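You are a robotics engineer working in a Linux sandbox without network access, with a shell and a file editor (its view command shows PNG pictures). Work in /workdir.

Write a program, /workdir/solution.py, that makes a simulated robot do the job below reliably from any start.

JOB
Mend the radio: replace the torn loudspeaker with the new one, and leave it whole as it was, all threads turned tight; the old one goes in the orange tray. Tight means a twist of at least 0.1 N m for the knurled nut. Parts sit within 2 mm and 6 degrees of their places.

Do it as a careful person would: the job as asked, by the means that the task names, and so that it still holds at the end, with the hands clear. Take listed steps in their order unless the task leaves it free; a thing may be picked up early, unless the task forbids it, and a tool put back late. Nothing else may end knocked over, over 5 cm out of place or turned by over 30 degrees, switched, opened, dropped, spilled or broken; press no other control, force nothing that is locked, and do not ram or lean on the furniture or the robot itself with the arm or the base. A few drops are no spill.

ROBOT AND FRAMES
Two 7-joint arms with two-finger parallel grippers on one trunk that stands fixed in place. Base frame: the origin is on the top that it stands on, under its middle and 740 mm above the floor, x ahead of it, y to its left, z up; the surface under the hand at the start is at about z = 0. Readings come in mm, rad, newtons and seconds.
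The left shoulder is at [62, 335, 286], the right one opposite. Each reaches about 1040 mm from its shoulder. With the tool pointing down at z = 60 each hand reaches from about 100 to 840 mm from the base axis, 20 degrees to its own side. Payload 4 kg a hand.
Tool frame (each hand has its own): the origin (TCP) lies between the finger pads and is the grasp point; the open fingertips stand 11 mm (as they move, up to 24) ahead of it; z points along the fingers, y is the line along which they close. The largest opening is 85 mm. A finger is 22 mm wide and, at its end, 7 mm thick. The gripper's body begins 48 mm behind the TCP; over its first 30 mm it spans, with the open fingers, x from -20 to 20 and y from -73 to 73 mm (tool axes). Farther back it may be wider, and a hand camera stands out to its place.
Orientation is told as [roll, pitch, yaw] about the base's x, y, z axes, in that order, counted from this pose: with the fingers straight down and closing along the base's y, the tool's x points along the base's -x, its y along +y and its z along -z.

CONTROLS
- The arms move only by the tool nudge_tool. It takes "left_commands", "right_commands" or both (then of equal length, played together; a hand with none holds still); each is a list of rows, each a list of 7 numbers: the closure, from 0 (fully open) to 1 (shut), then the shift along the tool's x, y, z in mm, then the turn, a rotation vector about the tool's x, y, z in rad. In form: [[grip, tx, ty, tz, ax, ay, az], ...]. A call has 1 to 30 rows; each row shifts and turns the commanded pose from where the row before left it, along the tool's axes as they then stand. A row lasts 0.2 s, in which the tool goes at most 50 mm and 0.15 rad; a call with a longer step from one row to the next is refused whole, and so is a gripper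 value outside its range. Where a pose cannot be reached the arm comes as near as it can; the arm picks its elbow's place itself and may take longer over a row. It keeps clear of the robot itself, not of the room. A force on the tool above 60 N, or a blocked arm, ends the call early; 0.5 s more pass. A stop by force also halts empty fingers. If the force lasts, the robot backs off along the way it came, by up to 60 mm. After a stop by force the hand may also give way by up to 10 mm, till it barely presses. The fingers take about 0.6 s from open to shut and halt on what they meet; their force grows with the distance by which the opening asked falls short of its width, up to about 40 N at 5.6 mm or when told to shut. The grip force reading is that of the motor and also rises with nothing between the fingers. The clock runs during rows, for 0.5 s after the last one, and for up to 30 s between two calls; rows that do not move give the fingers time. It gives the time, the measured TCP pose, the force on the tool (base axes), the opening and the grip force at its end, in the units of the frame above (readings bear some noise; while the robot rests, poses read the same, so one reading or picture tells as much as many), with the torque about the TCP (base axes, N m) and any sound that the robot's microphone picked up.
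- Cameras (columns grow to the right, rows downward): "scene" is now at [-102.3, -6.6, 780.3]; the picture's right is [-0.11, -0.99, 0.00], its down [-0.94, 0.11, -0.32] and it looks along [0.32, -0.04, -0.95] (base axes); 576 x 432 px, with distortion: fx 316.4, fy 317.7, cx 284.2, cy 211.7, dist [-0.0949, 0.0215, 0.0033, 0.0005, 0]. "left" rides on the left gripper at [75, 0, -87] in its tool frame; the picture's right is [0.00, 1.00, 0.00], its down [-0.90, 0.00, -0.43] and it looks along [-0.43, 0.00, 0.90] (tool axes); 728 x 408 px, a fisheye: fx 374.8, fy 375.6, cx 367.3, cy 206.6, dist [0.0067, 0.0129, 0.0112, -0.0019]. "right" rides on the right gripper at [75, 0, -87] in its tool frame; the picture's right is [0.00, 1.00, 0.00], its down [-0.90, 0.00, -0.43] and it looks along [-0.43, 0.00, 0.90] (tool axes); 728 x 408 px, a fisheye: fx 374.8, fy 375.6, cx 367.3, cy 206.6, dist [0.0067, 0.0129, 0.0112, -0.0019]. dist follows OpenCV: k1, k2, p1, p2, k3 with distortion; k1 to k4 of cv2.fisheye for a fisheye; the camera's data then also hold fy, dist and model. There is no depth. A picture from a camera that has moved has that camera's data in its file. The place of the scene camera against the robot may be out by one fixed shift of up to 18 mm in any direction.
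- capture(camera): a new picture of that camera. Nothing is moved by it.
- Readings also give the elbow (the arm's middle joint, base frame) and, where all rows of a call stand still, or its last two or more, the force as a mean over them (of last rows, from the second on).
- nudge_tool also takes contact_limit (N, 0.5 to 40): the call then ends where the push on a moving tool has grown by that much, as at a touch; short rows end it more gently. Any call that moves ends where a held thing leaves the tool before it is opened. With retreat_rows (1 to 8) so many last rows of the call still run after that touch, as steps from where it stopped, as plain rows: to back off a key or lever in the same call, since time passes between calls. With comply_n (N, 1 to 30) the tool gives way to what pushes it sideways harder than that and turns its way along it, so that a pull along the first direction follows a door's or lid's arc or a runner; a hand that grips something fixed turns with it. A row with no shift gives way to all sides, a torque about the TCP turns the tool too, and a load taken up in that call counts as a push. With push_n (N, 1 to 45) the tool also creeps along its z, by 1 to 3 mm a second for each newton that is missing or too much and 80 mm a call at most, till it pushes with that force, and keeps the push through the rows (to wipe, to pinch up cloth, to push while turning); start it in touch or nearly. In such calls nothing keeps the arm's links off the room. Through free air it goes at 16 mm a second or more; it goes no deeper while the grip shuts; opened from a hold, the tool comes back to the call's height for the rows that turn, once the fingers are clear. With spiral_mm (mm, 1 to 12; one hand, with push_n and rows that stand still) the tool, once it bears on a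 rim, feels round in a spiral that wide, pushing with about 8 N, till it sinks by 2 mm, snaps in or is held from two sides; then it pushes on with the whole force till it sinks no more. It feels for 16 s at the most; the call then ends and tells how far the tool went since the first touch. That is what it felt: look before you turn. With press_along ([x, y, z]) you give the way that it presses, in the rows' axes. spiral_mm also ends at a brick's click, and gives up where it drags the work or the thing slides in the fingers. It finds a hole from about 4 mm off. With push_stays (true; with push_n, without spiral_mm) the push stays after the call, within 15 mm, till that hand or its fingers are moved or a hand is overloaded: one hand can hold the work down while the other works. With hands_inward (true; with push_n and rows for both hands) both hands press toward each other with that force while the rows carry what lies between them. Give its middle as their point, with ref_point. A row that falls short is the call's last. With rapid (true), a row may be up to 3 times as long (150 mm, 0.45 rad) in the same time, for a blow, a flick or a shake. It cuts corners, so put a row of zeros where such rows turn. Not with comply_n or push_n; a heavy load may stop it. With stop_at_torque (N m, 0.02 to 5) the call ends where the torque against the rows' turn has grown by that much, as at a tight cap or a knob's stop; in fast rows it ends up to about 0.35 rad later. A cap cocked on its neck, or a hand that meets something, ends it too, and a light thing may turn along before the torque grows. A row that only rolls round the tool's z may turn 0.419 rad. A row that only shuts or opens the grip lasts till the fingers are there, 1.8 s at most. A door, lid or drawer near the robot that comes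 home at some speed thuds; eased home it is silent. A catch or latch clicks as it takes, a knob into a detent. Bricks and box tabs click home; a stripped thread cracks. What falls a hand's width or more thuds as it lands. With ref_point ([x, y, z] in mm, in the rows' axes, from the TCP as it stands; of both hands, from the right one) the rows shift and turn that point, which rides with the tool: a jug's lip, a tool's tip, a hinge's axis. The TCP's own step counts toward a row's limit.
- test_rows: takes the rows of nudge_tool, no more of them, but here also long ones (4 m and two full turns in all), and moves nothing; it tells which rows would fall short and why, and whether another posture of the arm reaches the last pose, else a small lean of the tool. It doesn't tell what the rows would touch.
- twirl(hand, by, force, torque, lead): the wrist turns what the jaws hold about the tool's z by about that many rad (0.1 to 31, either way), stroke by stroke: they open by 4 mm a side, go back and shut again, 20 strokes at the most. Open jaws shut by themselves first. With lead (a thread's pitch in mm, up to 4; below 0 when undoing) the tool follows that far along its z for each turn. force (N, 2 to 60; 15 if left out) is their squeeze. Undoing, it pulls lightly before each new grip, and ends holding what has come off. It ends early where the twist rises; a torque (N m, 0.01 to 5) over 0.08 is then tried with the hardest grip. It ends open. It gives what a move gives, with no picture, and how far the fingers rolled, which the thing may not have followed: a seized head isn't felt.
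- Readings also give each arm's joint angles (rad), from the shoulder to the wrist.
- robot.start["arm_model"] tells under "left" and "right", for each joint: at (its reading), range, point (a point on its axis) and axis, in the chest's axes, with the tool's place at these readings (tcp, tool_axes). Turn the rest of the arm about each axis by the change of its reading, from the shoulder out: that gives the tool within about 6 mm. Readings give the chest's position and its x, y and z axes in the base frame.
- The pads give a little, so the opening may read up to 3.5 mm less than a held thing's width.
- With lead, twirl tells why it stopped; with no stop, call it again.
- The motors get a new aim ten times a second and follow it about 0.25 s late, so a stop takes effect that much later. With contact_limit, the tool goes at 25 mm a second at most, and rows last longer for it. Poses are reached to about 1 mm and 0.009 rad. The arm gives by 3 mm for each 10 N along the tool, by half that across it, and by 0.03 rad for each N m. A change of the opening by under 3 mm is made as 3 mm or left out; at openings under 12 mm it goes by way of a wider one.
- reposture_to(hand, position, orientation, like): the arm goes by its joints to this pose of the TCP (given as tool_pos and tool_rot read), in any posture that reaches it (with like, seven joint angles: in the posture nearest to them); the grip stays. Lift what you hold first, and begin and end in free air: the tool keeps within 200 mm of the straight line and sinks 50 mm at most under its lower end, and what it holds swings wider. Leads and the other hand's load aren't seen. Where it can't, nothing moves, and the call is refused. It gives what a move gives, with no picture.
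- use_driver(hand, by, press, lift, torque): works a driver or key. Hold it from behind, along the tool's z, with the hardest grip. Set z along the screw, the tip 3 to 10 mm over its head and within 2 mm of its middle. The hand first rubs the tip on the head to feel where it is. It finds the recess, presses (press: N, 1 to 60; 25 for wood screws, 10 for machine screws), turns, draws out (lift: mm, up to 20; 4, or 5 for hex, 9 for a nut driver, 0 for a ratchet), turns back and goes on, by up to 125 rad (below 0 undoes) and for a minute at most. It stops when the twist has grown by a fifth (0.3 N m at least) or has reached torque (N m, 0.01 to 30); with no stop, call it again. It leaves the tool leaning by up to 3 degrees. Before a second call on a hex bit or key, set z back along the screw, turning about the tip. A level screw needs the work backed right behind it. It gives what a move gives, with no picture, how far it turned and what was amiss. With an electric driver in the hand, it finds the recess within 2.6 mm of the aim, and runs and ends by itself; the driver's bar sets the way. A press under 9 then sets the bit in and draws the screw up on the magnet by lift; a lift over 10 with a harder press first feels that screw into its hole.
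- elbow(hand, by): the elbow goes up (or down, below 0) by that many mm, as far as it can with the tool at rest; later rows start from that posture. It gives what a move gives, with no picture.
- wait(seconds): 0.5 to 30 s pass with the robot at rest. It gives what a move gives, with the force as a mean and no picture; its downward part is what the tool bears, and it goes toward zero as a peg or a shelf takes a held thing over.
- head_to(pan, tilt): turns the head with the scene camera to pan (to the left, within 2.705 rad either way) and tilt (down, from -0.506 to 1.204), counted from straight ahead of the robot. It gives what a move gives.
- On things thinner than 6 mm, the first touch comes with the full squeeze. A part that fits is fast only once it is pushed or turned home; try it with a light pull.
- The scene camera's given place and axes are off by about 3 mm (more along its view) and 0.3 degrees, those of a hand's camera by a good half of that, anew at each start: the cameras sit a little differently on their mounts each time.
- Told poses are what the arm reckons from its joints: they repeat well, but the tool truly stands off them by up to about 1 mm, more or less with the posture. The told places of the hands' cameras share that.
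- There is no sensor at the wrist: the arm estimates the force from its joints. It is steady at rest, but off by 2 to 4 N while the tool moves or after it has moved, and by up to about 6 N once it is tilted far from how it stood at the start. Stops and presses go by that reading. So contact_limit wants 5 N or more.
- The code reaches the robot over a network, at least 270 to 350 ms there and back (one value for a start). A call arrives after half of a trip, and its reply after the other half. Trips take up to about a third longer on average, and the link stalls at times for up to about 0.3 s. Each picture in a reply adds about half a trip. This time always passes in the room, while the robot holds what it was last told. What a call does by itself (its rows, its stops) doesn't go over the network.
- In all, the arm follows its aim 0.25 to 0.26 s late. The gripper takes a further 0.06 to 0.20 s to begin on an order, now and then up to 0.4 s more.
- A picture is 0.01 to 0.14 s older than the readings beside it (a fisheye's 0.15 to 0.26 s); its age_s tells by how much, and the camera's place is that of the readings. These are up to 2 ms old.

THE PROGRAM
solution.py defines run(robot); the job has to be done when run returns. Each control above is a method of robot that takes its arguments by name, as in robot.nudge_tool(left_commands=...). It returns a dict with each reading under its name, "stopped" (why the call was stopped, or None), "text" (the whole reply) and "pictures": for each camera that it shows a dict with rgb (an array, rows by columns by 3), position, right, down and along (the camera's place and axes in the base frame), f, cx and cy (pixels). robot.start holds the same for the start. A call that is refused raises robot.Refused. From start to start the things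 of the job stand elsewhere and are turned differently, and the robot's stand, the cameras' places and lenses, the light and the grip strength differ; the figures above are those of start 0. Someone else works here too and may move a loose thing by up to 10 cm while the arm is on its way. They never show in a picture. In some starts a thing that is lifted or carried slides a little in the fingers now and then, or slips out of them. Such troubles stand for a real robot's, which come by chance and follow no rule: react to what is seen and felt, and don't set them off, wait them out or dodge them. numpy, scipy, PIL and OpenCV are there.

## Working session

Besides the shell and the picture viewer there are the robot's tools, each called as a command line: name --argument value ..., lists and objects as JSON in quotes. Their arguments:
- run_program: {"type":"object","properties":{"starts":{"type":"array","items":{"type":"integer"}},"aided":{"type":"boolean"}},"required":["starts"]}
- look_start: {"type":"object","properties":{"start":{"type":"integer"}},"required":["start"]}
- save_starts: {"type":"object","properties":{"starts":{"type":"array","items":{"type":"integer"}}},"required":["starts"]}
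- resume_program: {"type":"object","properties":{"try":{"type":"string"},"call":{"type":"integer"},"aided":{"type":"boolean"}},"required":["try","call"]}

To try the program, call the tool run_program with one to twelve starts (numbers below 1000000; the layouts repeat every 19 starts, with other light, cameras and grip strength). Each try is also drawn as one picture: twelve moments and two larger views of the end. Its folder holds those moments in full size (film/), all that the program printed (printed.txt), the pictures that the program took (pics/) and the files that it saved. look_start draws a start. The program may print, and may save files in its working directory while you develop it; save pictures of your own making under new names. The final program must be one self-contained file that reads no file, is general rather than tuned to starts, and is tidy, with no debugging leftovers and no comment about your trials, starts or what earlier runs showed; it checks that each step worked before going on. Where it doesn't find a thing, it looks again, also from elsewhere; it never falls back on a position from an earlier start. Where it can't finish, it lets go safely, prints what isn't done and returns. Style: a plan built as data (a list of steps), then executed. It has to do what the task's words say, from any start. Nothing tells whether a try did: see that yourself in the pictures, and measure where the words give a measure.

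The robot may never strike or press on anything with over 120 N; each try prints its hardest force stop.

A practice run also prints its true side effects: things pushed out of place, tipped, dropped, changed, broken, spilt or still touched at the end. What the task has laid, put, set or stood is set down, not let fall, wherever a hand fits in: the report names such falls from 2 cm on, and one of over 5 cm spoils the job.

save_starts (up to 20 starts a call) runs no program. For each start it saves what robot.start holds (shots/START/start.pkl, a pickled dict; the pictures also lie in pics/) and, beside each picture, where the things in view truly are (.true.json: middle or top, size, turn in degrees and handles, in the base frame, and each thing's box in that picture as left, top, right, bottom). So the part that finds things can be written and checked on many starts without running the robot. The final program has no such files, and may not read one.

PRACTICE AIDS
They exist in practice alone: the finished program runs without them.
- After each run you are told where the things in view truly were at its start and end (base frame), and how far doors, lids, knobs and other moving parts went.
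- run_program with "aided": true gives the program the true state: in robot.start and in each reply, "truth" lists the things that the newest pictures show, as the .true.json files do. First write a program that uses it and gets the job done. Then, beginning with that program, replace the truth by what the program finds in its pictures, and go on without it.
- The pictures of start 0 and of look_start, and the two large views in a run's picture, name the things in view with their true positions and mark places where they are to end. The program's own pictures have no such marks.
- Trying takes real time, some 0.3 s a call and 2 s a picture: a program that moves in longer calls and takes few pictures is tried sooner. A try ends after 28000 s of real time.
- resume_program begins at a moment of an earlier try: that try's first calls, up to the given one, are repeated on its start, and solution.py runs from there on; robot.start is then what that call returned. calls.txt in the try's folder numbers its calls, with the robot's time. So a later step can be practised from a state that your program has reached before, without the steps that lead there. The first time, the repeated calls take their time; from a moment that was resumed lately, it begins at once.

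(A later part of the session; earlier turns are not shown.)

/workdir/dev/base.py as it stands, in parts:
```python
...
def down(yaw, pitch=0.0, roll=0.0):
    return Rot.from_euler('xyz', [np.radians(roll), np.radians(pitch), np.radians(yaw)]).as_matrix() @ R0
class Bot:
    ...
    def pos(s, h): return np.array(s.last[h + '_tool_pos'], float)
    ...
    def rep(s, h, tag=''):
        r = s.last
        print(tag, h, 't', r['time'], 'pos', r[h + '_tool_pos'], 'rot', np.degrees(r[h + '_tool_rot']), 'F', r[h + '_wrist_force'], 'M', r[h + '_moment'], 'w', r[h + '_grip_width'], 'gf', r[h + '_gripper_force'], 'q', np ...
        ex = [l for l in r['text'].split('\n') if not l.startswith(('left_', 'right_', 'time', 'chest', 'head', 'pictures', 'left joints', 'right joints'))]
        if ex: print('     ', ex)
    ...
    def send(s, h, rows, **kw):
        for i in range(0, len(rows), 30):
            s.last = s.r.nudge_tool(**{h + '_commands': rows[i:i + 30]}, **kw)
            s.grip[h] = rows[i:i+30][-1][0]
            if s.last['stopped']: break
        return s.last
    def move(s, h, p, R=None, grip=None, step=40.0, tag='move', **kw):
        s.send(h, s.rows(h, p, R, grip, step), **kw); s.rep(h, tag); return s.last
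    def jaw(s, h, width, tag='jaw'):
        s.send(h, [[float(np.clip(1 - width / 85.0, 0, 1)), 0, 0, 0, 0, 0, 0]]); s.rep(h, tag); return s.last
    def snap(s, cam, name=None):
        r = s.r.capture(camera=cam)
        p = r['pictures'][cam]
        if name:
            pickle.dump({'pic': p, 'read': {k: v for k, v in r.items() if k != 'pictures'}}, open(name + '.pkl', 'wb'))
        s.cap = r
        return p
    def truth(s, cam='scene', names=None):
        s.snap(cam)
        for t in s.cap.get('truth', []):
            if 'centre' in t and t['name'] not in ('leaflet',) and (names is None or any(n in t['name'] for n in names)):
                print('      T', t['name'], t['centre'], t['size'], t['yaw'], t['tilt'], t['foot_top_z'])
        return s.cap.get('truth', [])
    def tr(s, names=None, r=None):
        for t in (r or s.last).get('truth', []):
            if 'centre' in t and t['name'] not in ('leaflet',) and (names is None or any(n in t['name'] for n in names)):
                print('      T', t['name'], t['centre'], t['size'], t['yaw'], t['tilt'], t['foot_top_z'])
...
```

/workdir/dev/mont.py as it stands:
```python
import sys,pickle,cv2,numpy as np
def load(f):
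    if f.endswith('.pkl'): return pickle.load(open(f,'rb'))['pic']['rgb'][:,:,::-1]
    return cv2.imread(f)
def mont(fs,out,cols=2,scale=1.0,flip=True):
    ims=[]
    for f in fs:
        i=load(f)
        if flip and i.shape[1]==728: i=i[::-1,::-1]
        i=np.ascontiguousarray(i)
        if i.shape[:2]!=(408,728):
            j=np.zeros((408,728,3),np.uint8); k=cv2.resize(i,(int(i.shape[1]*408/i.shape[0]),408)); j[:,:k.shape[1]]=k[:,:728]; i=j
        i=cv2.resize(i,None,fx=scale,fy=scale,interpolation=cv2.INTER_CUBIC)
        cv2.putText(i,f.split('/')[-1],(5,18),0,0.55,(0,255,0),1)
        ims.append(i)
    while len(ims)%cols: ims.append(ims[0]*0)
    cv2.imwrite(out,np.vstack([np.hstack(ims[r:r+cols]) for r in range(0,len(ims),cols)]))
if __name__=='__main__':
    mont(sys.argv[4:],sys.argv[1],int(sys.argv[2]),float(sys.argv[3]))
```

resume_program --try "009_start0" --call 55 --aided true

```text
start 0: the program ran to its end; ended at 277 s after 25 calls; force stops 1, the hardest at 65 N; side effects: none; picture: runs/010_start0/film.png
truly, at the start (base frame, mm): radio case middle [195.0, -25.0, 29.0], turned -87.0 degrees; new loudspeaker middle [163.0, 142.0, 12.0], turned -171.0 degrees; speaker grille middle [195.0, -25.0, 34.0], turned -87.0 degrees; radio front panel middle [195.0, -25.0, 29.0], turned -87.0 degrees; knurled nut middle [191.0, 45.0, 40.0], turned -87.0 degrees; radio knob middle [191.0, 45.0, 56.0], turned -87.0 degrees; knurled nut middle [198.0, -95.0, 40.0], turned -87.0 degrees; radio knob middle [198.0, -95.0, 56.0], turned -87.0 degrees; orange tray top [80.0, -190.0, 4.0], turned -90.0 degrees; leaflet middle [351.0, 28.0, 133.0], turned -87.0 degrees; orange tray middle [80.0, -190.0, 13.0], turned -90.0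 degrees
truly, at the end (base frame, mm): radio case middle [173.0, -44.0, 29.0], turned -40.0 degrees; new loudspeaker middle [163.0, 142.0, 12.0], turned -171.0 degrees; speaker grille middle [173.0, -43.0, 34.0], turned -40.0 degrees; radio front panel middle [173.0, -44.0, 29.0], turned -40.0 degrees; knurled nut middle [119.0, 1.0, 44.0], turned -40.0 degrees; radio knob middle [125.0, 49.0, 8.0], turned -152.0 degrees; knurled nut middle [227.0, -89.0, 40.0], turned -40.0 degrees; radio knob middle [132.0, -65.0, 8.0], turned -15.0 degrees; orange tray top [80.0, -190.0, 4.0], turned -90.0 degrees; leaflet middle [353.0, 28.0, 133.0], turned -87.0 degrees; orange tray middle [80.0, -190.0, 13.0], turned -90.0 degrees
4.0]
move left t 267.1 pos [140.4, -110.4, 109.1] rot [  -0.17    0.23 -179.97] F [-0.1, 0.6, -1.1] M [-0.05, 0.02, 0.0] w 0.0 gf 32.1 q [ 1.47  0.56  0.11  1.79 -0.08  0.79 -1.32] e [ 89. 105. 641.]
      ['stops so far: 1, the hardest at 65 N']
move left t 268.3 pos [139.7, -110.4, 32.5] rot [  -0.17    0.   -180.02] F [-0.5, 0.0, 0.0] M [-0.08, 0.0, 0.1] w 0.0 gf 32.0 q [ 1.45  0.71  0.09  1.84 -0.1   0.59 -1.29] e [ 98.  57. 604.]
      ['stops so far: 1, the hardest at 65 N']
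move left t 270.6 pos [139.3, -110.0, 23.9] rot [  -0.17    0.   -180.02] F [-1.8, 1.5, 0.6] M [-0.3, -0.18, 0.12] w 0.0 gf 31.7 q [ 1.45  0.73  0.09  1.85 -0.11  0.57 -1.29] e [ 99.  52. 599.]
      ['stops so far: 1, the hardest at 65 N', "stopped in row 7 (left hand): the force on the tool changed by as much as was asked; the commanded pose now lies on the row's line, as far along as the tool got"]
      T knurled nut [119.0, 1.0, 44.0] [19.0, 19.0, 8.0] -40.0 0 [40.0, 48.0]
      T knurled nut [227.0, -89.0, 40.0] [19.0, 19.0, 8.0] -40.0 0 [36.0, 44.0]
jaw left t 271.8 pos [139.3, -110.0, 23.8] rot [  -0.17    0.   -180.02] F [-1.2, 0.9, 0.1] M [-0.22, -0.17, 0.12] w 36.1 gf 0.0 q [ 1.45  0.73  0.09  1.85 -0.11  0.57 -1.29] e [ 99.  52. 599.]
      ['stops so far: 1, the hardest at 65 N']
move left t 273.2 pos [140.5, -109.3, 110.6] rot [ -0.11   0.   180.02] F [-0.5, 0.5, -1.4] M [-0.17, -0.08, -0.13] w 36.1 gf 0.1 q [ 1.46  0.56  0.11  1.79 -0.08  0.79 -1.31] e [ 89. 107. 642.]
      ['stops so far: 1, the hardest at 65 N']
move left t 276.3 pos [194.4, -24.0, 109.1] rot [-0.29  0.23 92.02] F [-0.3, 0.1, -2.7] M [-0.2, -0.04, 0.08] w 76.3 gf 0.1 q [ 0.97  0.47 -0.33  2.02  0.24  0.68  0.09] e [173. 176. 661.]
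      ['stops so far: 1, the hardest at 65 N']
      T radio case [173.0, -44.0, 29.0] [190.0, 58.0, 58.0] -40.0 0 [0.0, 58.0]
      T new loudspeaker [163.0, 142.0, 12.0] [46.0, 46.0, 23.0] -171.0 0 [0.0, 23.0]
      T speaker grille [173.0, -43.0, 34.0] [49.0, 49.0, 11.0] -40.0 0 [28.0, 39.0]
      T radio front panel [173.0, -44.0, 29.0] [190.0, 58.0, 14.0] -40.0 0 [22.0, 36.0]
      T knurled nut [119.0, 1.0, 44.0] [19.0, 19.0, 8.0] -40.0 0 [40.0, 48.0]
      T radio knob [125.0, 49.0, 8.0] [24.0, 24.0, 16.0] -152.0 0 [0.0, 16.0]
      T knurled nut [227.0, -89.0, 40.0] [19.0, 19.0, 8.0] -40.0 0 [36.0, 44.0]
      T radio knob [132.0, -65.0, 8.0] [24.0, 24.0, 16.0] -15.0 0 [0.0, 16.0]
      T orange tray [80.0, -190.0, 13.0] [110.0, 90.0, 26.0] -90.0 0 [0.0, 26.0]
```

```bash
cd /workdir; D=$(ls -d runs/* | tail -1); echo $D; head -48 $D/printed.txt | cut -c1-420; cd $D; python3 ../../dev/mont.py /workdir/pics/b.png 2 1.2 n2.pkl n3.pkl
```

```text
runs/010_start0
twirl left t 126.3 pos [189.7, 48.3, 64.0] rot [  0.11  -0.29 176.59] F [0.4, 0.9, -0.3] M [-0.15, 0.09, 0.0] w 28.8 gf 0.1 q [ 1.11  0.46 -0.02  2.28  0.01  0.41 -1.08] e [148. 164. 662.]
      ['fingers rolled: -6.301', 'strokes: 4']
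      T radio case [195.0, -22.0, 29.0] [190.0, 58.0, 58.0] -87.0 0 [0.0, 58.0]
      T knurled nut [191.0, 48.0, 41.0] [19.0, 19.0, 8.0] -48.0 0 [37.0, 45.0]
      T knurled nut [199.0, -92.0, 40.0] [19.0, 19.0, 8.0] -87.0 0 [36.0, 44.0]
twirl left t 166.5 pos [188.7, 48.2, 65.5] rot [  0.29  -0.8  177.5 ] F [-1.6, 0.4, 0.1] M [-0.15, -0.12, -0.03] w 28.8 gf 0.0 q [ 1.15  0.46  0.03  2.28 -0.07  0.41 -1.02] e [141. 164. 664.]
      ['fingers rolled: -6.301', 'strokes: 4']
      T radio case [195.0, -22.0, 29.0] [190.0, 58.0, 58.0] -86.0 0 [0.0, 58.0]
      T knurled nut [189.0, 48.0, 42.0] [19.0, 19.0, 8.0] -48.0 0 [38.0, 46.0]
      T knurled nut [200.0, -92.0, 40.0] [19.0, 19.0, 8.0] -86.0 0 [36.0, 44.0]
twirl left t 207.3 pos [188.9, 48.5, 67.8] rot [  0.63  -0.97 178.99] F [-0.3, -0.2, -1.9] M [-0.07, 0.03, 0.02] w 28.8 gf 0.1 q [ 1.16  0.45  0.06  2.28 -0.11  0.41 -0.99] e [138. 165. 665.]
      ['fingers rolled: -6.301', 'strokes: 4']
      T radio case [194.0, -21.0, 29.0] [190.0, 58.0, 58.0] -85.0 0 [0.0, 58.0]
      T knurled nut [188.0, 48.0, 43.0] [19.0, 19.0, 8.0] -46.0 0 [39.0, 47.0]
      T knurled nut [200.0, -91.0, 40.0] [19.0, 19.0, 8.0] -85.0 0 [36.0, 44.0]
twirl left t 247.0 pos [190.3, 49.4, 72.8] rot [  0.97  -1.2  149.48] F [-2.1, -1.0, -1.2] M [0.04, -0.3, 0.07] w 5.9 gf 38.9 q [ 1.09  0.44 -0.02  2.27 -0.04  0.45 -0.54] e [148. 175. 667.]
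      ['fingers rolled: -5.76', 'strokes: 3', 'stopped: the grip shut on nothing']
      T radio case [194.0, -19.0, 29.0] [190.0, 58.0, 58.0] -85.0 0 [0.0, 58.0]
      T knurled nut [188.0, 51.0, 44.0] [19.0, 19.0, 8.0] -77.0 0 [40.0, 48.0]
      T knurled nut [201.0, -89.0, 40.0] [19.0, 19.0, 8.0] -85.0 0 [36.0, 44.0]
move left t 248.8 pos [190.5, 49.2, 115.7] rot [  0.69  -1.49 149.48] F [-1.2, 0.0, -3.4] M [0.18, -0.09, -0.02] w 5.9 gf 38.8 q [ 1.09  0.33 -0.02  2.21 -0.03  0.62 -0.55] e [128. 212. 684.]
      T radio case [193.0, -17.0, 64.0] [190.0, 58.0, 58.0] -84.0 7 [23.0, 105.0]
      T knurled nut [187.0, 51.0, 87.0] [19.0, 19.0, 8.0] -76.0 7 [81.0, 92.0]
      T knurled nut [201.0, -87.0, 68.0] [19.0, 19.0, 8.0] -84.0 7 [62.0, 73.0]
move left t 251.0 pos [125.3, -4.6, 109.7] rot [  0.57   0.   179.91] F [-1.0, 0.8, -3.3] M [0.1, 0.12, -0.09] w 5.9 gf 38.8 q [ 1.46  0.38  0.11  2.15 -0.08  0.61 -1.29] e [ 82. 174. 676.]
move left t 252.4 pos [125.5, -10.7, 83.8] rot [  3.61   0.69 179.68] F [-0.3, 1.8, 6.8] M [-0.56, 0.03, -0.03] w 6.4 gf 39.3 q [ 1.45  0.43  0.1   2.21 -0.1   0.44 -1.27] e [ 86. 156. 668.]
      ['stops so far: 1, the hardest at 65 N', 'stopped in row 2 (left hand): the force on the tool passed its limit at 65 N (the readings are from after the stop); the commanded pose is now the measured one']
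move left t 254.1 pos [125.8, -11.1, 84.8] rot [  3.9    0.63 179.68] F [-0.6, -0.2, 3.3] M [-0.3, 0.01, -0.05] w 5.9 gf 39.2 q [ 1.45  0.43  0.09  2.21 -0.1   0.44 -1.27] e [ 87. 158. 669.]
      ['stops so far: 1, the hardest at 65 N', "stopped in row 4 (left hand): the force on the tool changed by as much as was asked; the commanded pose now lies on the row's line, as far along as the tool got"]
      T knurled nut [123.0, -14.0, 55.0] [19.0, 19.0, 8.0] -41.0 11 [49.0, 61.0]
      T knurled nut [225.0, -110.0, 56.0] [19.0, 19.0, 8.0] -43.0 11 [50.0, 62.0]
jaw left t 256.4 pos [126.0, -11.6, 86.6] rot [  4.7    0.8  179.91] F [-2.3, 0.5, -1.1] M [-0.16, -0.22, 0.09] w 36.1 gf 0.0 q [ 1.45  0.41  0.09  2.22 -0.1   0.42 -1.27] e [ 86. 161. 671.]
      ['stops so far: 1, the hardest at 65 N']
move left t 257.4 pos [124.7, -3.5, 61.9] rot [  3.21   0.17 179.79] F [-0.1, 0.3, 15.7] M [0.23, -0.26, 0.02] w 37.2 gf 0.5 q [ 1.42  0.48  0.07  2.24 -0.12  0.36 -1.25] e [ 94. 138. 659.]
      ['stops so far: 1, the hardest at 65 N']
move left t 259.2 pos [123.8, -3.3, 103.6] rot [  2.52   0.23 179.68] F [-1.3, -0.1, -2.3] M [-0.06, -0.18, -0.16] w 36.1 gf 0.2 q [ 1.46  0.38  0.11  2.19 -0.09  0.53 -1.28] e [ 83. 176. 677.]
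      ['stops so far: 1, the hardest at 65 N']
move left t 260.7 pos [198.0, -93.8, 109.0] rot [  -0.4    -0.11 -180.02] F [-0.1, -0.4, -0.9] M [-0.08, 0.05, 0.18] w 36.1 gf 0.1 q [ 1.33  0.56  0.12  1.79 -0.09  0.79 -1.18] e [119. 111. 641.]
      ['stops so far: 1, the hardest at 65 N']
move left t 261.9 pos [198.3, -94.7, 61.5] rot [  -0.29    0.   -180.02] F [0.4, -0.6, -1.6] M [0.0, 0.1, 0.0] w 36.1 gf 0.1 q [ 1.32  0.65  0.1   1.83 -0.1   0.67 -1.16] e [128.  83. 620.]
      ['stops so far: 1, the hardest at 65 N']
twirl left t 264.6 pos [198.1, -94.7, 61.9] rot [  -0.23    0.   -180.02] F [0.5, -0.2, -1.1] M [-0.06, 0.13, -0.03] w 0.0 gf 32.3 q [ 1.32  0.65  0.1   1.83 -0.1   0.66 -1.16] e [128.  84. 620.]
      ['stops so far: 1, the hardest at 65 N', 'fingers rolled: 0.0', 'strokes: 0', 'stopped: the jaws are shut, and hold nothing']
      T radio case [173.0, -44.0, 29.0] [190.0, 58.0, 58.0] -40.0 0 [0.0, 58.0]
      T knurled nut [119.0, 1.0, 44.0] [19.0, 19.0, 8.0] -40.0 0 [40.0, 48.0]
      T knurled nut [227.0, -89.0, 40.0] [19.0, 19.0, 8.0] -40.0 0 [36.0, 44.0]
move left t 265.8 pos [198.1, -94.0, 115.9] rot [ -0.11   0.   180.02] F [0.8, 1.5, -1.6] M [-0.4, 0.19, -0.12] w 0.0 gf 31.8 q [ 1.33  0.55  0.12  1.79 -0.08  0.81 -1.18] e [117. 117. 644.]
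      ['stops so far: 1, the hardest at 65 N']
```

View /workdir/pics/b.png

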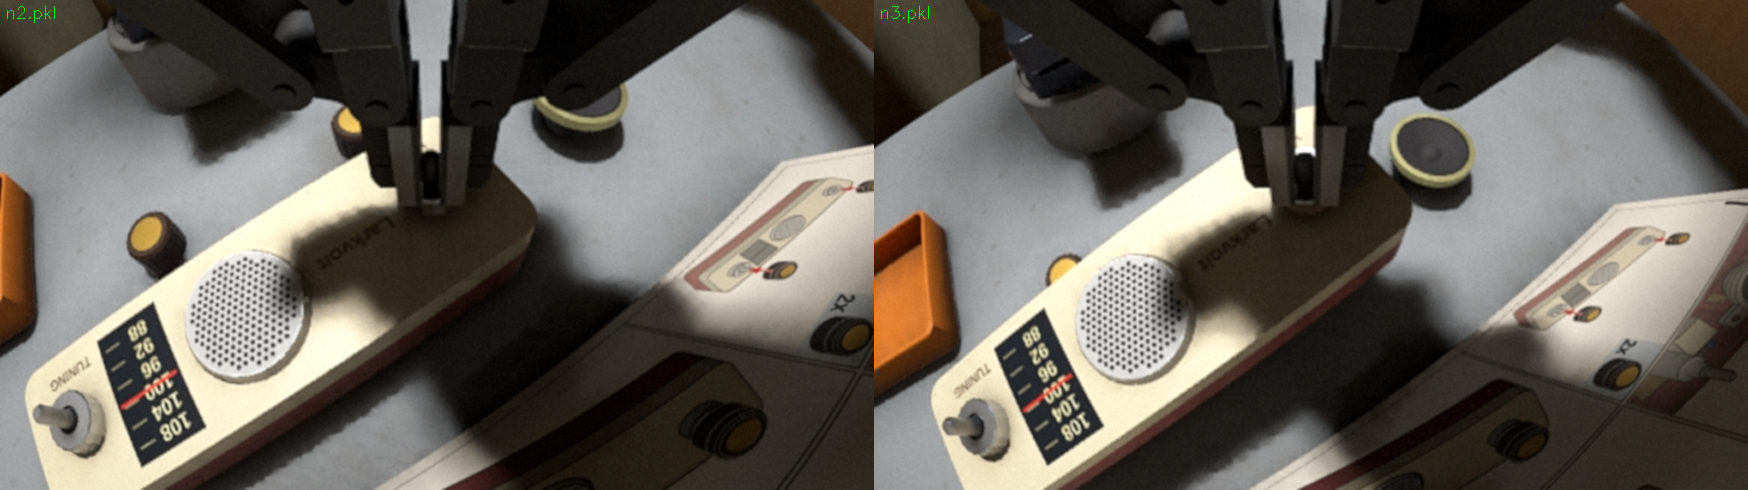

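```bash
cd /workdir; cat > dev/e8.py <<'EOF'
def stroke(b,h,ang,dz=0.0):
    n=int(np.ceil(abs(ang)/0.41)); o=1-30/85
    rows=[[1,0,0,0,0,0,0]]+[[1,0,0,0,0,0,ang/n]]*n+[[o,0,0,0,0,0,0]]+[[o,0,0,0,0,0,-ang/n]]*n+[[o,0,0,-dz,0,0,0]]
    b.send(h,rows); b.rep(h,'stroke'); b.tr(['case','nut'])
def run(robot):
    b = Bot(robot); b.grip={'left':1.0,'right':0.47}
    h='left'
    b.jaw(h,30)
    b.move(h,[191.5,46,61.5],down(60))
    b.move(h,[191.5,46,61.5],down(10))
    for i in range(7):
        stroke(b,h,-4.4,0.7)
    b.jaw(h,0)
    p=b.pos(h); b.move(h,[p[0],p[1],p[2]+6]); b.tr(['case','nut'])
    b.snap(h,'n2')
EOF
cat dev/base.py dev/e8.py > solution.py
```

```text
(no output)
```

resume_program --try "009_start0" --call 55 --aided true

```text
start 0: the program ran to its end; ended at 155 s after 13 calls; force stops 0; side effects: pr nut0 is still touched; picture: runs/011_start0/film.png
truly, at the start (base frame, mm): radio case middle [195.0, -25.0, 29.0], turned -87.0 degrees; new loudspeaker middle [163.0, 142.0, 12.0], turned -171.0 degrees; speaker grille middle [195.0, -25.0, 34.0], turned -87.0 degrees; radio front panel middle [195.0, -25.0, 29.0], turned -87.0 degrees; knurled nut middle [191.0, 45.0, 40.0], turned -87.0 degrees; radio knob middle [191.0, 45.0, 56.0], turned -87.0 degrees; knurled nut middle [198.0, -95.0, 40.0], turned -87.0 degrees; radio knob middle [198.0, -95.0, 56.0], turned -87.0 degrees; orange tray top [80.0, -190.0, 4.0], turned -90.0 degrees; leaflet middle [351.0, 28.0, 133.0], turned -87.0 degrees; orange tray middle [80.0, -190.0, 13.0], turned -90.0 degrees
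truly, at the end (base frame, mm): radio case middle [195.0, -23.0, 32.0], turned -87.0 degrees; new loudspeaker middle [163.0, 142.0, 12.0], turned -171.0 degrees; speaker grille middle [194.0, -23.0, 37.0], turned -87.0 degrees; radio front panel middle [195.0, -23.0, 32.0], turned -87.0 degrees; knurled nut middle [191.0, 46.0, 50.0], turned -122.0 degrees; radio knob middle [125.0, 49.0, 8.0], turned -152.0 degrees; knurled nut middle [199.0, -93.0, 41.0], turned -87.0 degrees; radio knob middle [128.0, -55.0, 8.0], turned -15.0 degrees; orange tray top [80.0, -190.0, 4.0], turned -90.0 degrees; leaflet middle [351.0, 28.0, 133.0], turned -87.0 degrees; orange tray middle [80.0, -190.0, 13.0], turned -90.0 degrees
0.0, 58.0]
      T knurled nut [191.0, 46.0, 42.0] [19.0, 19.0, 8.0] -26.0 0 [38.0, 46.0]
      T knurled nut [199.0, -93.0, 40.0] [19.0, 19.0, 8.0] -87.0 0 [36.0, 44.0]
stroke left t 126.9 pos [191.5, 46.4, 64.3] rot [ 0.17  0.   10.14] F [0.5, -2.1, -2.6] M [0.27, 0.12, 0.02] w 29.9 gf 0.0 q [ 0.48  0.68 -0.92  2.24  0.92  0.67  0.88] e [293. 216. 617.]
      T radio case [195.0, -24.0, 29.0] [190.0, 58.0, 58.0] -87.0 0 [0.0, 58.0]
      T knurled nut [191.0, 46.0, 43.0] [19.0, 19.0, 8.0] -150.0 0 [39.0, 47.0]
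      T knurled nut [199.0, -94.0, 40.0] [19.0, 19.0, 8.0] -87.0 0 [36.0, 44.0]
stroke left t 135.1 pos [191.4, 46.2, 64.8] rot [ 0.17  0.   10.31] F [-0.5, -0.9, 1.0] M [-0.04, 0.02, 0.1] w 29.9 gf 0.0 q [ 0.5   0.66 -0.89  2.24  0.9   0.66  0.9 ] e [287. 215. 621.]
      T radio case [195.0, -24.0, 29.0] [190.0, 58.0, 58.0] -87.0 0 [0.0, 58.0]
      T knurled nut [192.0, 46.0, 43.0] [19.0, 19.0, 8.0] 99.0 0 [39.0, 47.0]
      T knurled nut [199.0, -94.0, 40.0] [19.0, 19.0, 8.0] -87.0 0 [36.0, 44.0]
stroke left t 143.3 pos [191.5, 45.7, 65.9] rot [ 0.17  0.   10.03] F [-0.9, -1.3, -1.4] M [0.06, -0.16, -0.08] w 29.9 gf 0.1 q [ 0.51  0.65 -0.87  2.24  0.88  0.64  0.93] e [282. 215. 624.]
      T radio case [195.0, -24.0, 29.0] [190.0, 58.0, 58.0] -87.0 0 [0.0, 58.0]
      T knurled nut [191.0, 46.0, 44.0] [19.0, 19.0, 8.0] -9.0 0 [40.0, 48.0]
      T knurled nut [199.0, -93.0, 40.0] [19.0, 19.0, 8.0] -87.0 0 [36.0, 44.0]
stroke left t 151.8 pos [191.6, 46.4, 66.6] rot [ 0.17  0.   10.08] F [-0.7, -0.9, -2.6] M [0.02, -0.04, 0.02] w 29.9 gf 0.0 q [ 0.48  0.67 -0.92  2.24  0.91  0.68  0.89] e [292. 218. 619.]
      T radio case [196.0, -24.0, 29.0] [190.0, 58.0, 58.0] -87.0 0 [0.0, 58.0]
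      T knurled nut [192.0, 46.0, 45.0] [19.0, 19.0, 8.0] -117.0 0 [41.0, 49.0]
      T knurled nut [200.0, -93.0, 40.0] [19.0, 19.0, 8.0] -87.0 0 [36.0, 44.0]
jaw left t 153.0 pos [191.7, 46.3, 66.7] rot [ 0.29 -0.11 10.31] F [-0.6, -1.0, -2.2] M [0.01, -0.02, 0.0] w 19.6 gf 39.9 q [ 0.48  0.67 -0.92  2.24  0.91  0.68  0.89] e [292. 218. 619.]
move left t 154.1 pos [191.2, 46.3, 72.1] rot [ 0.52 -0.11 10.31] F [-2.4, -0.5, -5.4] M [0.11, -0.19, -0.01] w 19.1 gf 40.0 q [ 0.47  0.66 -0.94  2.23  0.89  0.7   0.91] e [290. 222. 621.]
      T radio case [195.0, -23.0, 32.0] [190.0, 58.0, 58.0] -87.0 2 [0.0, 64.0]
      T knurled nut [191.0, 46.0, 50.0] [19.0, 19.0, 8.0] -122.0 2 [46.0, 54.0]
      T knurled nut [199.0, -93.0, 41.0] [19.0, 19.0, 8.0] -87.0 2 [36.0, 45.0]
```

```bash
cd /workdir; D=$(ls -d runs/* | tail -1); echo $D; cat $D/printed.txt | cut -c1-220; tail -3 $D/calls.txt
```

```text
runs/011_start0
jaw left t 88.0 pos [190.9, 47.6, 61.7] rot [  0.11  -0.11 175.73] F [0.3, 0.1, -1.4] M [-0.12, 0.16, 0.04] w 29.9 gf 0.0 q [ 0.96  0.48 -0.22  2.27  0.25  0.41 -1.31] e [175. 173. 659.]
move left t 91.9 pos [191.7, 45.3, 61.6] rot [-0.29  0.   59.82] F [-0.3, 0.2, -0.4] M [-0.08, 0.04, 0.0] w 29.9 gf 0.1 q [ 0.56  0.63 -0.79  2.25  0.85  0.59  0.09] e [269. 207. 629.]
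move left t 94.1 pos [191.7, 45.8, 61.3] rot [ 0.    0.   10.31] F [-1.3, -0.6, 0.3] M [0.05, -0.31, 0.03] w 29.9 gf 0.0 q [ 0.44  0.73 -1.    2.25  1.01  0.73  0.79] e [315. 220. 602.]
stroke left t 102.1 pos [191.0, 46.3, 62.2] rot [0.29 0.   9.91] F [1.6, -0.7, -1.5] M [-0.01, 0.3, -0.08] w 29.7 gf 0.0 q [ 0.55  0.63 -0.81  2.25  0.85  0.61  0.96] e [273. 208. 628.]
      T radio case [195.0, -25.0, 29.0] [190.0, 58.0, 58.0] -87.0 0 [0.0, 58.0]
      T knurled nut [191.0, 45.0, 41.0] [19.0, 19.0, 8.0] -156.0 0 [37.0, 45.0]
      T knurled nut [198.0, -94.0, 40.0] [19.0, 19.0, 8.0] -87.0 0 [36.0, 44.0]
stroke left t 110.3 pos [190.9, 45.7, 63.1] rot [ 0.29  0.11 10.08] F [0.1, -0.4, -3.1] M [0.02, 0.05, 0.01] w 29.9 gf 0.0 q [ 0.57  0.62 -0.78  2.24  0.82  0.59  0.99] e [267. 207. 631.]
      T radio case [195.0, -23.0, 29.0] [190.0, 58.0, 58.0] -87.0 0 [0.0, 58.0]
      T knurled nut [191.0, 46.0, 41.0] [19.0, 19.0, 8.0] 89.0 0 [37.0, 45.0]
      T knurled nut [199.0, -93.0, 40.0] [19.0, 19.0, 8.0] -87.0 0 [36.0, 44.0]
stroke left t 118.7 pos [191.4, 46.3, 63.5] rot [ 0.34  0.29 10.03] F [0.1, -0.5, -1.3] M [0.1, -0.02, 0.03] w 29.7 gf 0.0 q [ 0.51  0.65 -0.86  2.24  0.88  0.64  0.93] e [284. 213. 623.]
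      T radio case [195.0, -24.0, 29.0] [190.0, 58.0, 58.0] -87.0 0 [0.0, 58.0]
      T knurled nut [191.0, 46.0, 42.0] [19.0, 19.0, 8.0] -26.0 0 [38.0, 46.0]
      T knurled nut [199.0, -93.0, 40.0] [19.0, 19.0, 8.0] -87.0 0 [36.0, 44.0]
stroke left t 126.9 pos [191.5, 46.4, 64.3] rot [ 0.17  0.   10.14] F [0.5, -2.1, -2.6] M [0.27, 0.12, 0.02] w 29.9 gf 0.0 q [ 0.48  0.68 -0.92  2.24  0.92  0.67  0.88] e [293. 216. 617.]
      T radio case [195.0, -24.0, 29.0] [190.0, 58.0, 58.0] -87.0 0 [0.0, 58.0]
      T knurled nut [191.0, 46.0, 43.0] [19.0, 19.0, 8.0] -150.0 0 [39.0, 47.0]
      T knurled nut [199.0, -94.0, 40.0] [19.0, 19.0, 8.0] -87.0 0 [36.0, 44.0]
stroke left t 135.1 pos [191.4, 46.2, 64.8] rot [ 0.17  0.   10.31] F [-0.5, -0.9, 1.0] M [-0.04, 0.02, 0.1] w 29.9 gf 0.0 q [ 0.5   0.66 -0.89  2.24  0.9   0.66  0.9 ] e [287. 215. 621.]
      T radio case [195.0, -24.0, 29.0] [190.0, 58.0, 58.0] -87.0 0 [0.0, 58.0]
      T knurled nut [192.0, 46.0, 43.0] [19.0, 19.0, 8.0] 99.0 0 [39.0, 47.0]
      T knurled nut [199.0, -94.0, 40.0] [19.0, 19.0, 8.0] -87.0 0 [36.0, 44.0]
stroke left t 143.3 pos [191.5, 45.7, 65.9] rot [ 0.17  0.   10.03] F [-0.9, -1.3, -1.4] M [0.06, -0.16, -0.08] w 29.9 gf 0.1 q [ 0.51  0.65 -0.87  2.24  0.88  0.64  0.93] e [282. 215. 624.]
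      T radio case [195.0, -24.0, 29.0] [190.0, 58.0, 58.0] -87.0 0 [0.0, 58.0]
      T knurled nut [191.0, 46.0, 44.0] [19.0, 19.0, 8.0] -9.0 0 [40.0, 48.0]
      T knurled nut [199.0, -93.0, 40.0] [19.0, 19.0, 8.0] -87.0 0 [36.0, 44.0]
stroke left t 151.8 pos [191.6, 46.4, 66.6] rot [ 0.17  0.   10.08] F [-0.7, -0.9, -2.6] M [0.02, -0.04, 0.02] w 29.9 gf 0.0 q [ 0.48  0.67 -0.92  2.24  0.91  0.68  0.89] e [292. 218. 619.]
      T radio case [196.0, -24.0, 29.0] [190.0, 58.0, 58.0] -87.0 0 [0.0, 58.0]
      T knurled nut [192.0, 46.0, 45.0] [19.0, 19.0, 8.0] -117.0 0 [41.0, 49.0]
      T knurled nut [200.0, -93.0, 40.0] [19.0, 19.0, 8.0] -87.0 0 [36.0, 44.0]
jaw left t 153.0 pos [191.7, 46.3, 66.7] rot [ 0.29 -0.11 10.31] F [-0.6, -1.0, -2.2] M [0.01, -0.02, 0.0] w 19.6 gf 39.9 q [ 0.48  0.67 -0.92  2.24  0.91  0.68  0.89] e [292. 218. 619.]
move left t 154.1 pos [191.2, 46.3, 72.1] rot [ 0.52 -0.11 10.31] F [-2.4, -0.5, -5.4] M [0.11, -0.19, -0.01] w 19.1 gf 40.0 q [ 0.47  0.66 -0.94  2.23  0.89  0.7   0.91] e [290. 222. 621.]
      T radio case [195.0, -23.0, 32.0] [190.0, 58.0, 58.0] -87.0 2 [0.0, 64.0]
      T knurled nut [191.0, 46.0, 50.0] [19.0, 19.0, 8.0] -122.0 2 [46.0, 54.0]
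      T knurled nut [199.0, -93.0, 41.0] [19.0, 19.0, 8.0] -87.0 2 [36.0, 45.0]
66 153.0 s nudge_tool
67 154.1 s nudge_tool
68 154.4 s capture
```

```bash
cd /workdir; cat > dev/e9.py <<'EOF'
def find(b,name,near):
    ts=[t for t in b.last['truth'] if t['name']==name and 'centre' in t]
    return min(ts,key=lambda t:np.linalg.norm(np.array(t['centre'][:2])-near[:2]))
def stroke(b,h,ang,dz=0.0):
    n=int(np.ceil(abs(ang)/0.41)); o=1-28/85
    rows=[[1,0,0,0,0,0,0]]+[[1,0,0,0,0,0,ang/n]]*n+[[o,0,0,0,0,0,0]]+[[o,0,0,0,0,0,-ang/n]]*n+[[o,0,0,-dz,0,0,0]]
    b.send(h,rows)
def liftnut(b,h):
    b.jaw(h,0); p=b.pos(h); b.move(h,[p[0],p[1],p[2]+5]); b.tr(['case','nut'])
    if find(b,'radio case',p)['foot_top_z'][1]>59:
        b.move(h,p); b.jaw(h,28); return False
    b.move(h,[p[0],p[1],110]); b.tr(['case','nut']); return True
def put(b,h,p,R,z,w):
    b.move(h,[p[0],p[1],110],R); b.move(h,[p[0],p[1],z+6]); b.move(h,[p[0],p[1],z-6],step=2,contact_limit=5); b.jaw(h,w); b.move(h,[p[0],p[1],110])
def run(robot):
    b = Bot(robot); b.grip={'left':1-28/85,'right':0.47}
    h='left'
    b.truth('left',['nut'])
    tot=31.5
    for i in range(8):
        stroke(b,h,-3.2,0.5); tot+=3.2; print('turns',tot/6.283); b.tr(['nut'])
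        if liftnut(b,h): break
    b.snap(h,'n3')
    put(b,h,[125,-3],down(180),25,36)
    b.snap(h,'n4'); b.snap('scene'); b.last['truth']=b.cap['truth']
    c=find(b,'knurled nut',np.array([199,-93]))['centre']
    b.move(h,[c[0],c[1],110],down(90)); b.move(h,[c[0],c[1],110],down(0)); b.snap(h,'n5'); b.move(h,[c[0],c[1],61.5],grip=1-28/85)
    t=0
    while t<tot-1:
        stroke(b,h,-4.4,0.7); t+=4.4; print('turns',t/6.283); b.tr(['nut'])
    if not liftnut(b,h): return
    b.move(h,[c[0],c[1],110],down(90))
    put(b,h,[170,-150],down(170),25,36)
    b.move(h,[200,100,250]); b.move(h,[300,330,320])
    h='right'
    b.move(h,[200,-50,250],down(-90),grip=0.1)
    b.move(h,[195,-24,120],down(-87)); b.snap(h,'p0'); b.tr(None,b.cap); b.last['truth']=b.cap['truth']
    t=find(b,'radio front panel',np.array([195,-24])); c=t['centre']
    b.move(h,[c[0],c[1],44],down(t['yaw'])); b.jaw(h,0); b.snap(h,'p1')
    p=b.pos(h)
    for k in range(3):
        b.send(h,[[1,0,0,-2,0,0,0]]*2); b.rep(h,'lift'); b.tr(['case','panel','grille'])
    if find(b,'radio case',p)['foot_top_z'][1]>59: return
    b.move(h,[c[0],c[1],110]); b.snap(h,'p2'); b.tr(None,b.cap)
    b.move(h,[220,-150,110]); b.move(h,[330,-290,110],down(-180))
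    put(b,h,[330,-290],down(-180),21,80)
    b.move(h,[220,-150,110],down(-120))
    b.move(h,[195,-14,85],down(-87)); b.snap(h,'i0'); b.tr(None,b.cap)
    b.move(h,[215,-24,85],down(0)); b.snap(h,'i1'); b.tr(None,b.cap)
EOF
cat dev/base.py dev/e9.py > solution.py
```

```text
(no output)
```

resume_program --try "011_start0" --call 65 --aided true

```text
start 0: the program ran to its end; ended at 347 s after 71 calls; force stops 0; side effects: none; picture: runs/012_start0/film.png
truly, at the start (base frame, mm): radio case middle [195.0, -25.0, 29.0], turned -87.0 degrees; new loudspeaker middle [163.0, 142.0, 12.0], turned -171.0 degrees; speaker grille middle [195.0, -25.0, 34.0], turned -87.0 degrees; radio front panel middle [195.0, -25.0, 29.0], turned -87.0 degrees; knurled nut middle [191.0, 45.0, 40.0], turned -87.0 degrees; radio knob middle [191.0, 45.0, 56.0], turned -87.0 degrees; knurled nut middle [198.0, -95.0, 40.0], turned -87.0 degrees; radio knob middle [198.0, -95.0, 56.0], turned -87.0 degrees; orange tray top [80.0, -190.0, 4.0], turned -90.0 degrees; leaflet middle [351.0, 28.0, 133.0], turned -87.0 degrees; orange tray middle [80.0, -190.0, 13.0], turned -90.0 degrees
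truly, at the end (base frame, mm): radio case middle [190.0, -23.0, 29.0], turned -83.0 degrees; new loudspeaker middle [143.0, 132.0, 12.0], turned -173.0 degrees; clamp ring middle [190.0, -24.0, 29.0], turned -83.0 degrees; speaker grille middle [190.0, -23.0, 34.0], turned -83.0 degrees; radio front panel middle [329.0, -291.0, 7.0], turned 180.0 degrees; knurled nut middle [125.0, -3.0, 4.0], turned -133.0 degrees; radio knob middle [125.0, 49.0, 8.0], turned -152.0 degrees; knurled nut middle [171.0, -150.0, 4.0], turned 47.0 degrees; radio knob middle [128.0, -55.0, 8.0], turned -15.0 degrees; orange tray top [80.0, -190.0, 4.0], turned -90.0 degrees; leaflet middle [345.0, 2.0, 143.0], turned -67.0 degrees; orange tray middle [80.0, -190.0, 13.0], turned -90.0 degrees
] M [0.27, -0.46, 0.32] w 80.7 gf 0.6 q [ 0.13  0.56 -0.    2.42 -0.03  0.17 -0.11] e [ 281. -306.  643.]
move right t 337.9 pos [330.5, -289.4, 109.6] rot [ -0.29   0.11 180.02] F [-0.4, -0.4, -1.2] M [0.28, -0.11, -0.07] w 80.7 gf 0.1 q [ 0.15  0.28  0.01  2.34 -0.02  0.52 -0.12] e [ 174. -318.  691.]
move right t 340.3 pos [219.3, -149.5, 110.1] rot [   0.29   -0.17 -119.81] F [-0.6, 0.1, -0.1] M [0.19, -0.22, 0.04] w 80.7 gf 0.0 q [ 0.57  0.24 -0.33  2.42  0.17  0.5   0.01] e [ 146. -282.  695.]
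move right t 342.3 pos [195.4, -14.1, 84.9] rot [ -0.11   0.23 -87.09] F [-0.5, -1.8, 0.3] M [0.52, 0.06, 0.01] w 80.7 gf 0.1 q [ 0.84  0.49 -0.43  2.15  0.37  0.57  0.09] e [ 196. -187.  658.]
      T radio case [190.0, -23.0, 29.0] [190.0, 58.0, 58.0] -83.0 0 [0.0, 58.0]
      T new loudspeaker [143.0, 132.0, 12.0] [46.0, 46.0, 23.0] -173.0 0 [0.0, 23.0]
      T clamp ring [190.0, -24.0, 29.0] [78.0, 50.0, 4.0] -83.0 0 [27.0, 31.0]
      T speaker grille [190.0, -23.0, 34.0] [49.0, 49.0, 11.0] -83.0 0 [28.0, 39.0]
      T radio front panel [329.0, -291.0, 7.0] [190.0, 58.0, 14.0] 180.0 0 [0.0, 14.0]
      T knurled nut [125.0, -3.0, 4.0] [19.0, 19.0, 8.0] -133.0 0 [0.0, 8.0]
      T radio knob [125.0, 49.0, 8.0] [24.0, 24.0, 16.0] -152.0 0 [0.0, 16.0]
      T knurled nut [171.0, -150.0, 4.0] [19.0, 19.0, 8.0] 47.0 0 [0.0, 8.0]
      T radio knob [128.0, -55.0, 8.0] [24.0, 24.0, 16.0] -15.0 0 [0.0, 16.0]
      T orange tray [80.0, -190.0, 13.0] [110.0, 90.0, 26.0] -90.0 0 [0.0, 26.0]
move right t 345.9 pos [215.5, -24.4, 84.4] rot [0.   0.06 0.  ] F [-1.9, 0.2, -0.1] M [0.04, -0.12, 0.21] w 80.7 gf 0.1 q [ 0.49  0.62 -0.85  2.14  0.74  0.7   1.3 ] e [ 277. -223.  630.]
      T radio case [190.0, -23.0, 29.0] [190.0, 58.0, 58.0] -83.0 0 [0.0, 58.0]
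      T new loudspeaker [143.0, 132.0, 12.0] [46.0, 46.0, 23.0] -173.0 0 [0.0, 23.0]
      T clamp ring [190.0, -24.0, 29.0] [78.0, 50.0, 4.0] -83.0 0 [27.0, 31.0]
      T speaker grille [190.0, -23.0, 34.0] [49.0, 49.0, 11.0] -83.0 0 [28.0, 39.0]
      T radio front panel [329.0, -291.0, 7.0] [190.0, 58.0, 14.0] 180.0 0 [0.0, 14.0]
      T knurled nut [125.0, -3.0, 4.0] [19.0, 19.0, 8.0] -133.0 0 [0.0, 8.0]
      T radio knob [125.0, 49.0, 8.0] [24.0, 24.0, 16.0] -152.0 0 [0.0, 16.0]
      T knurled nut [171.0, -150.0, 4.0] [19.0, 19.0, 8.0] 47.0 0 [0.0, 8.0]
      T radio knob [128.0, -55.0, 8.0] [24.0, 24.0, 16.0] -15.0 0 [0.0, 16.0]
      T orange tray [80.0, -190.0, 13.0] [110.0, 90.0, 26.0] -90.0 0 [0.0, 26.0]
```

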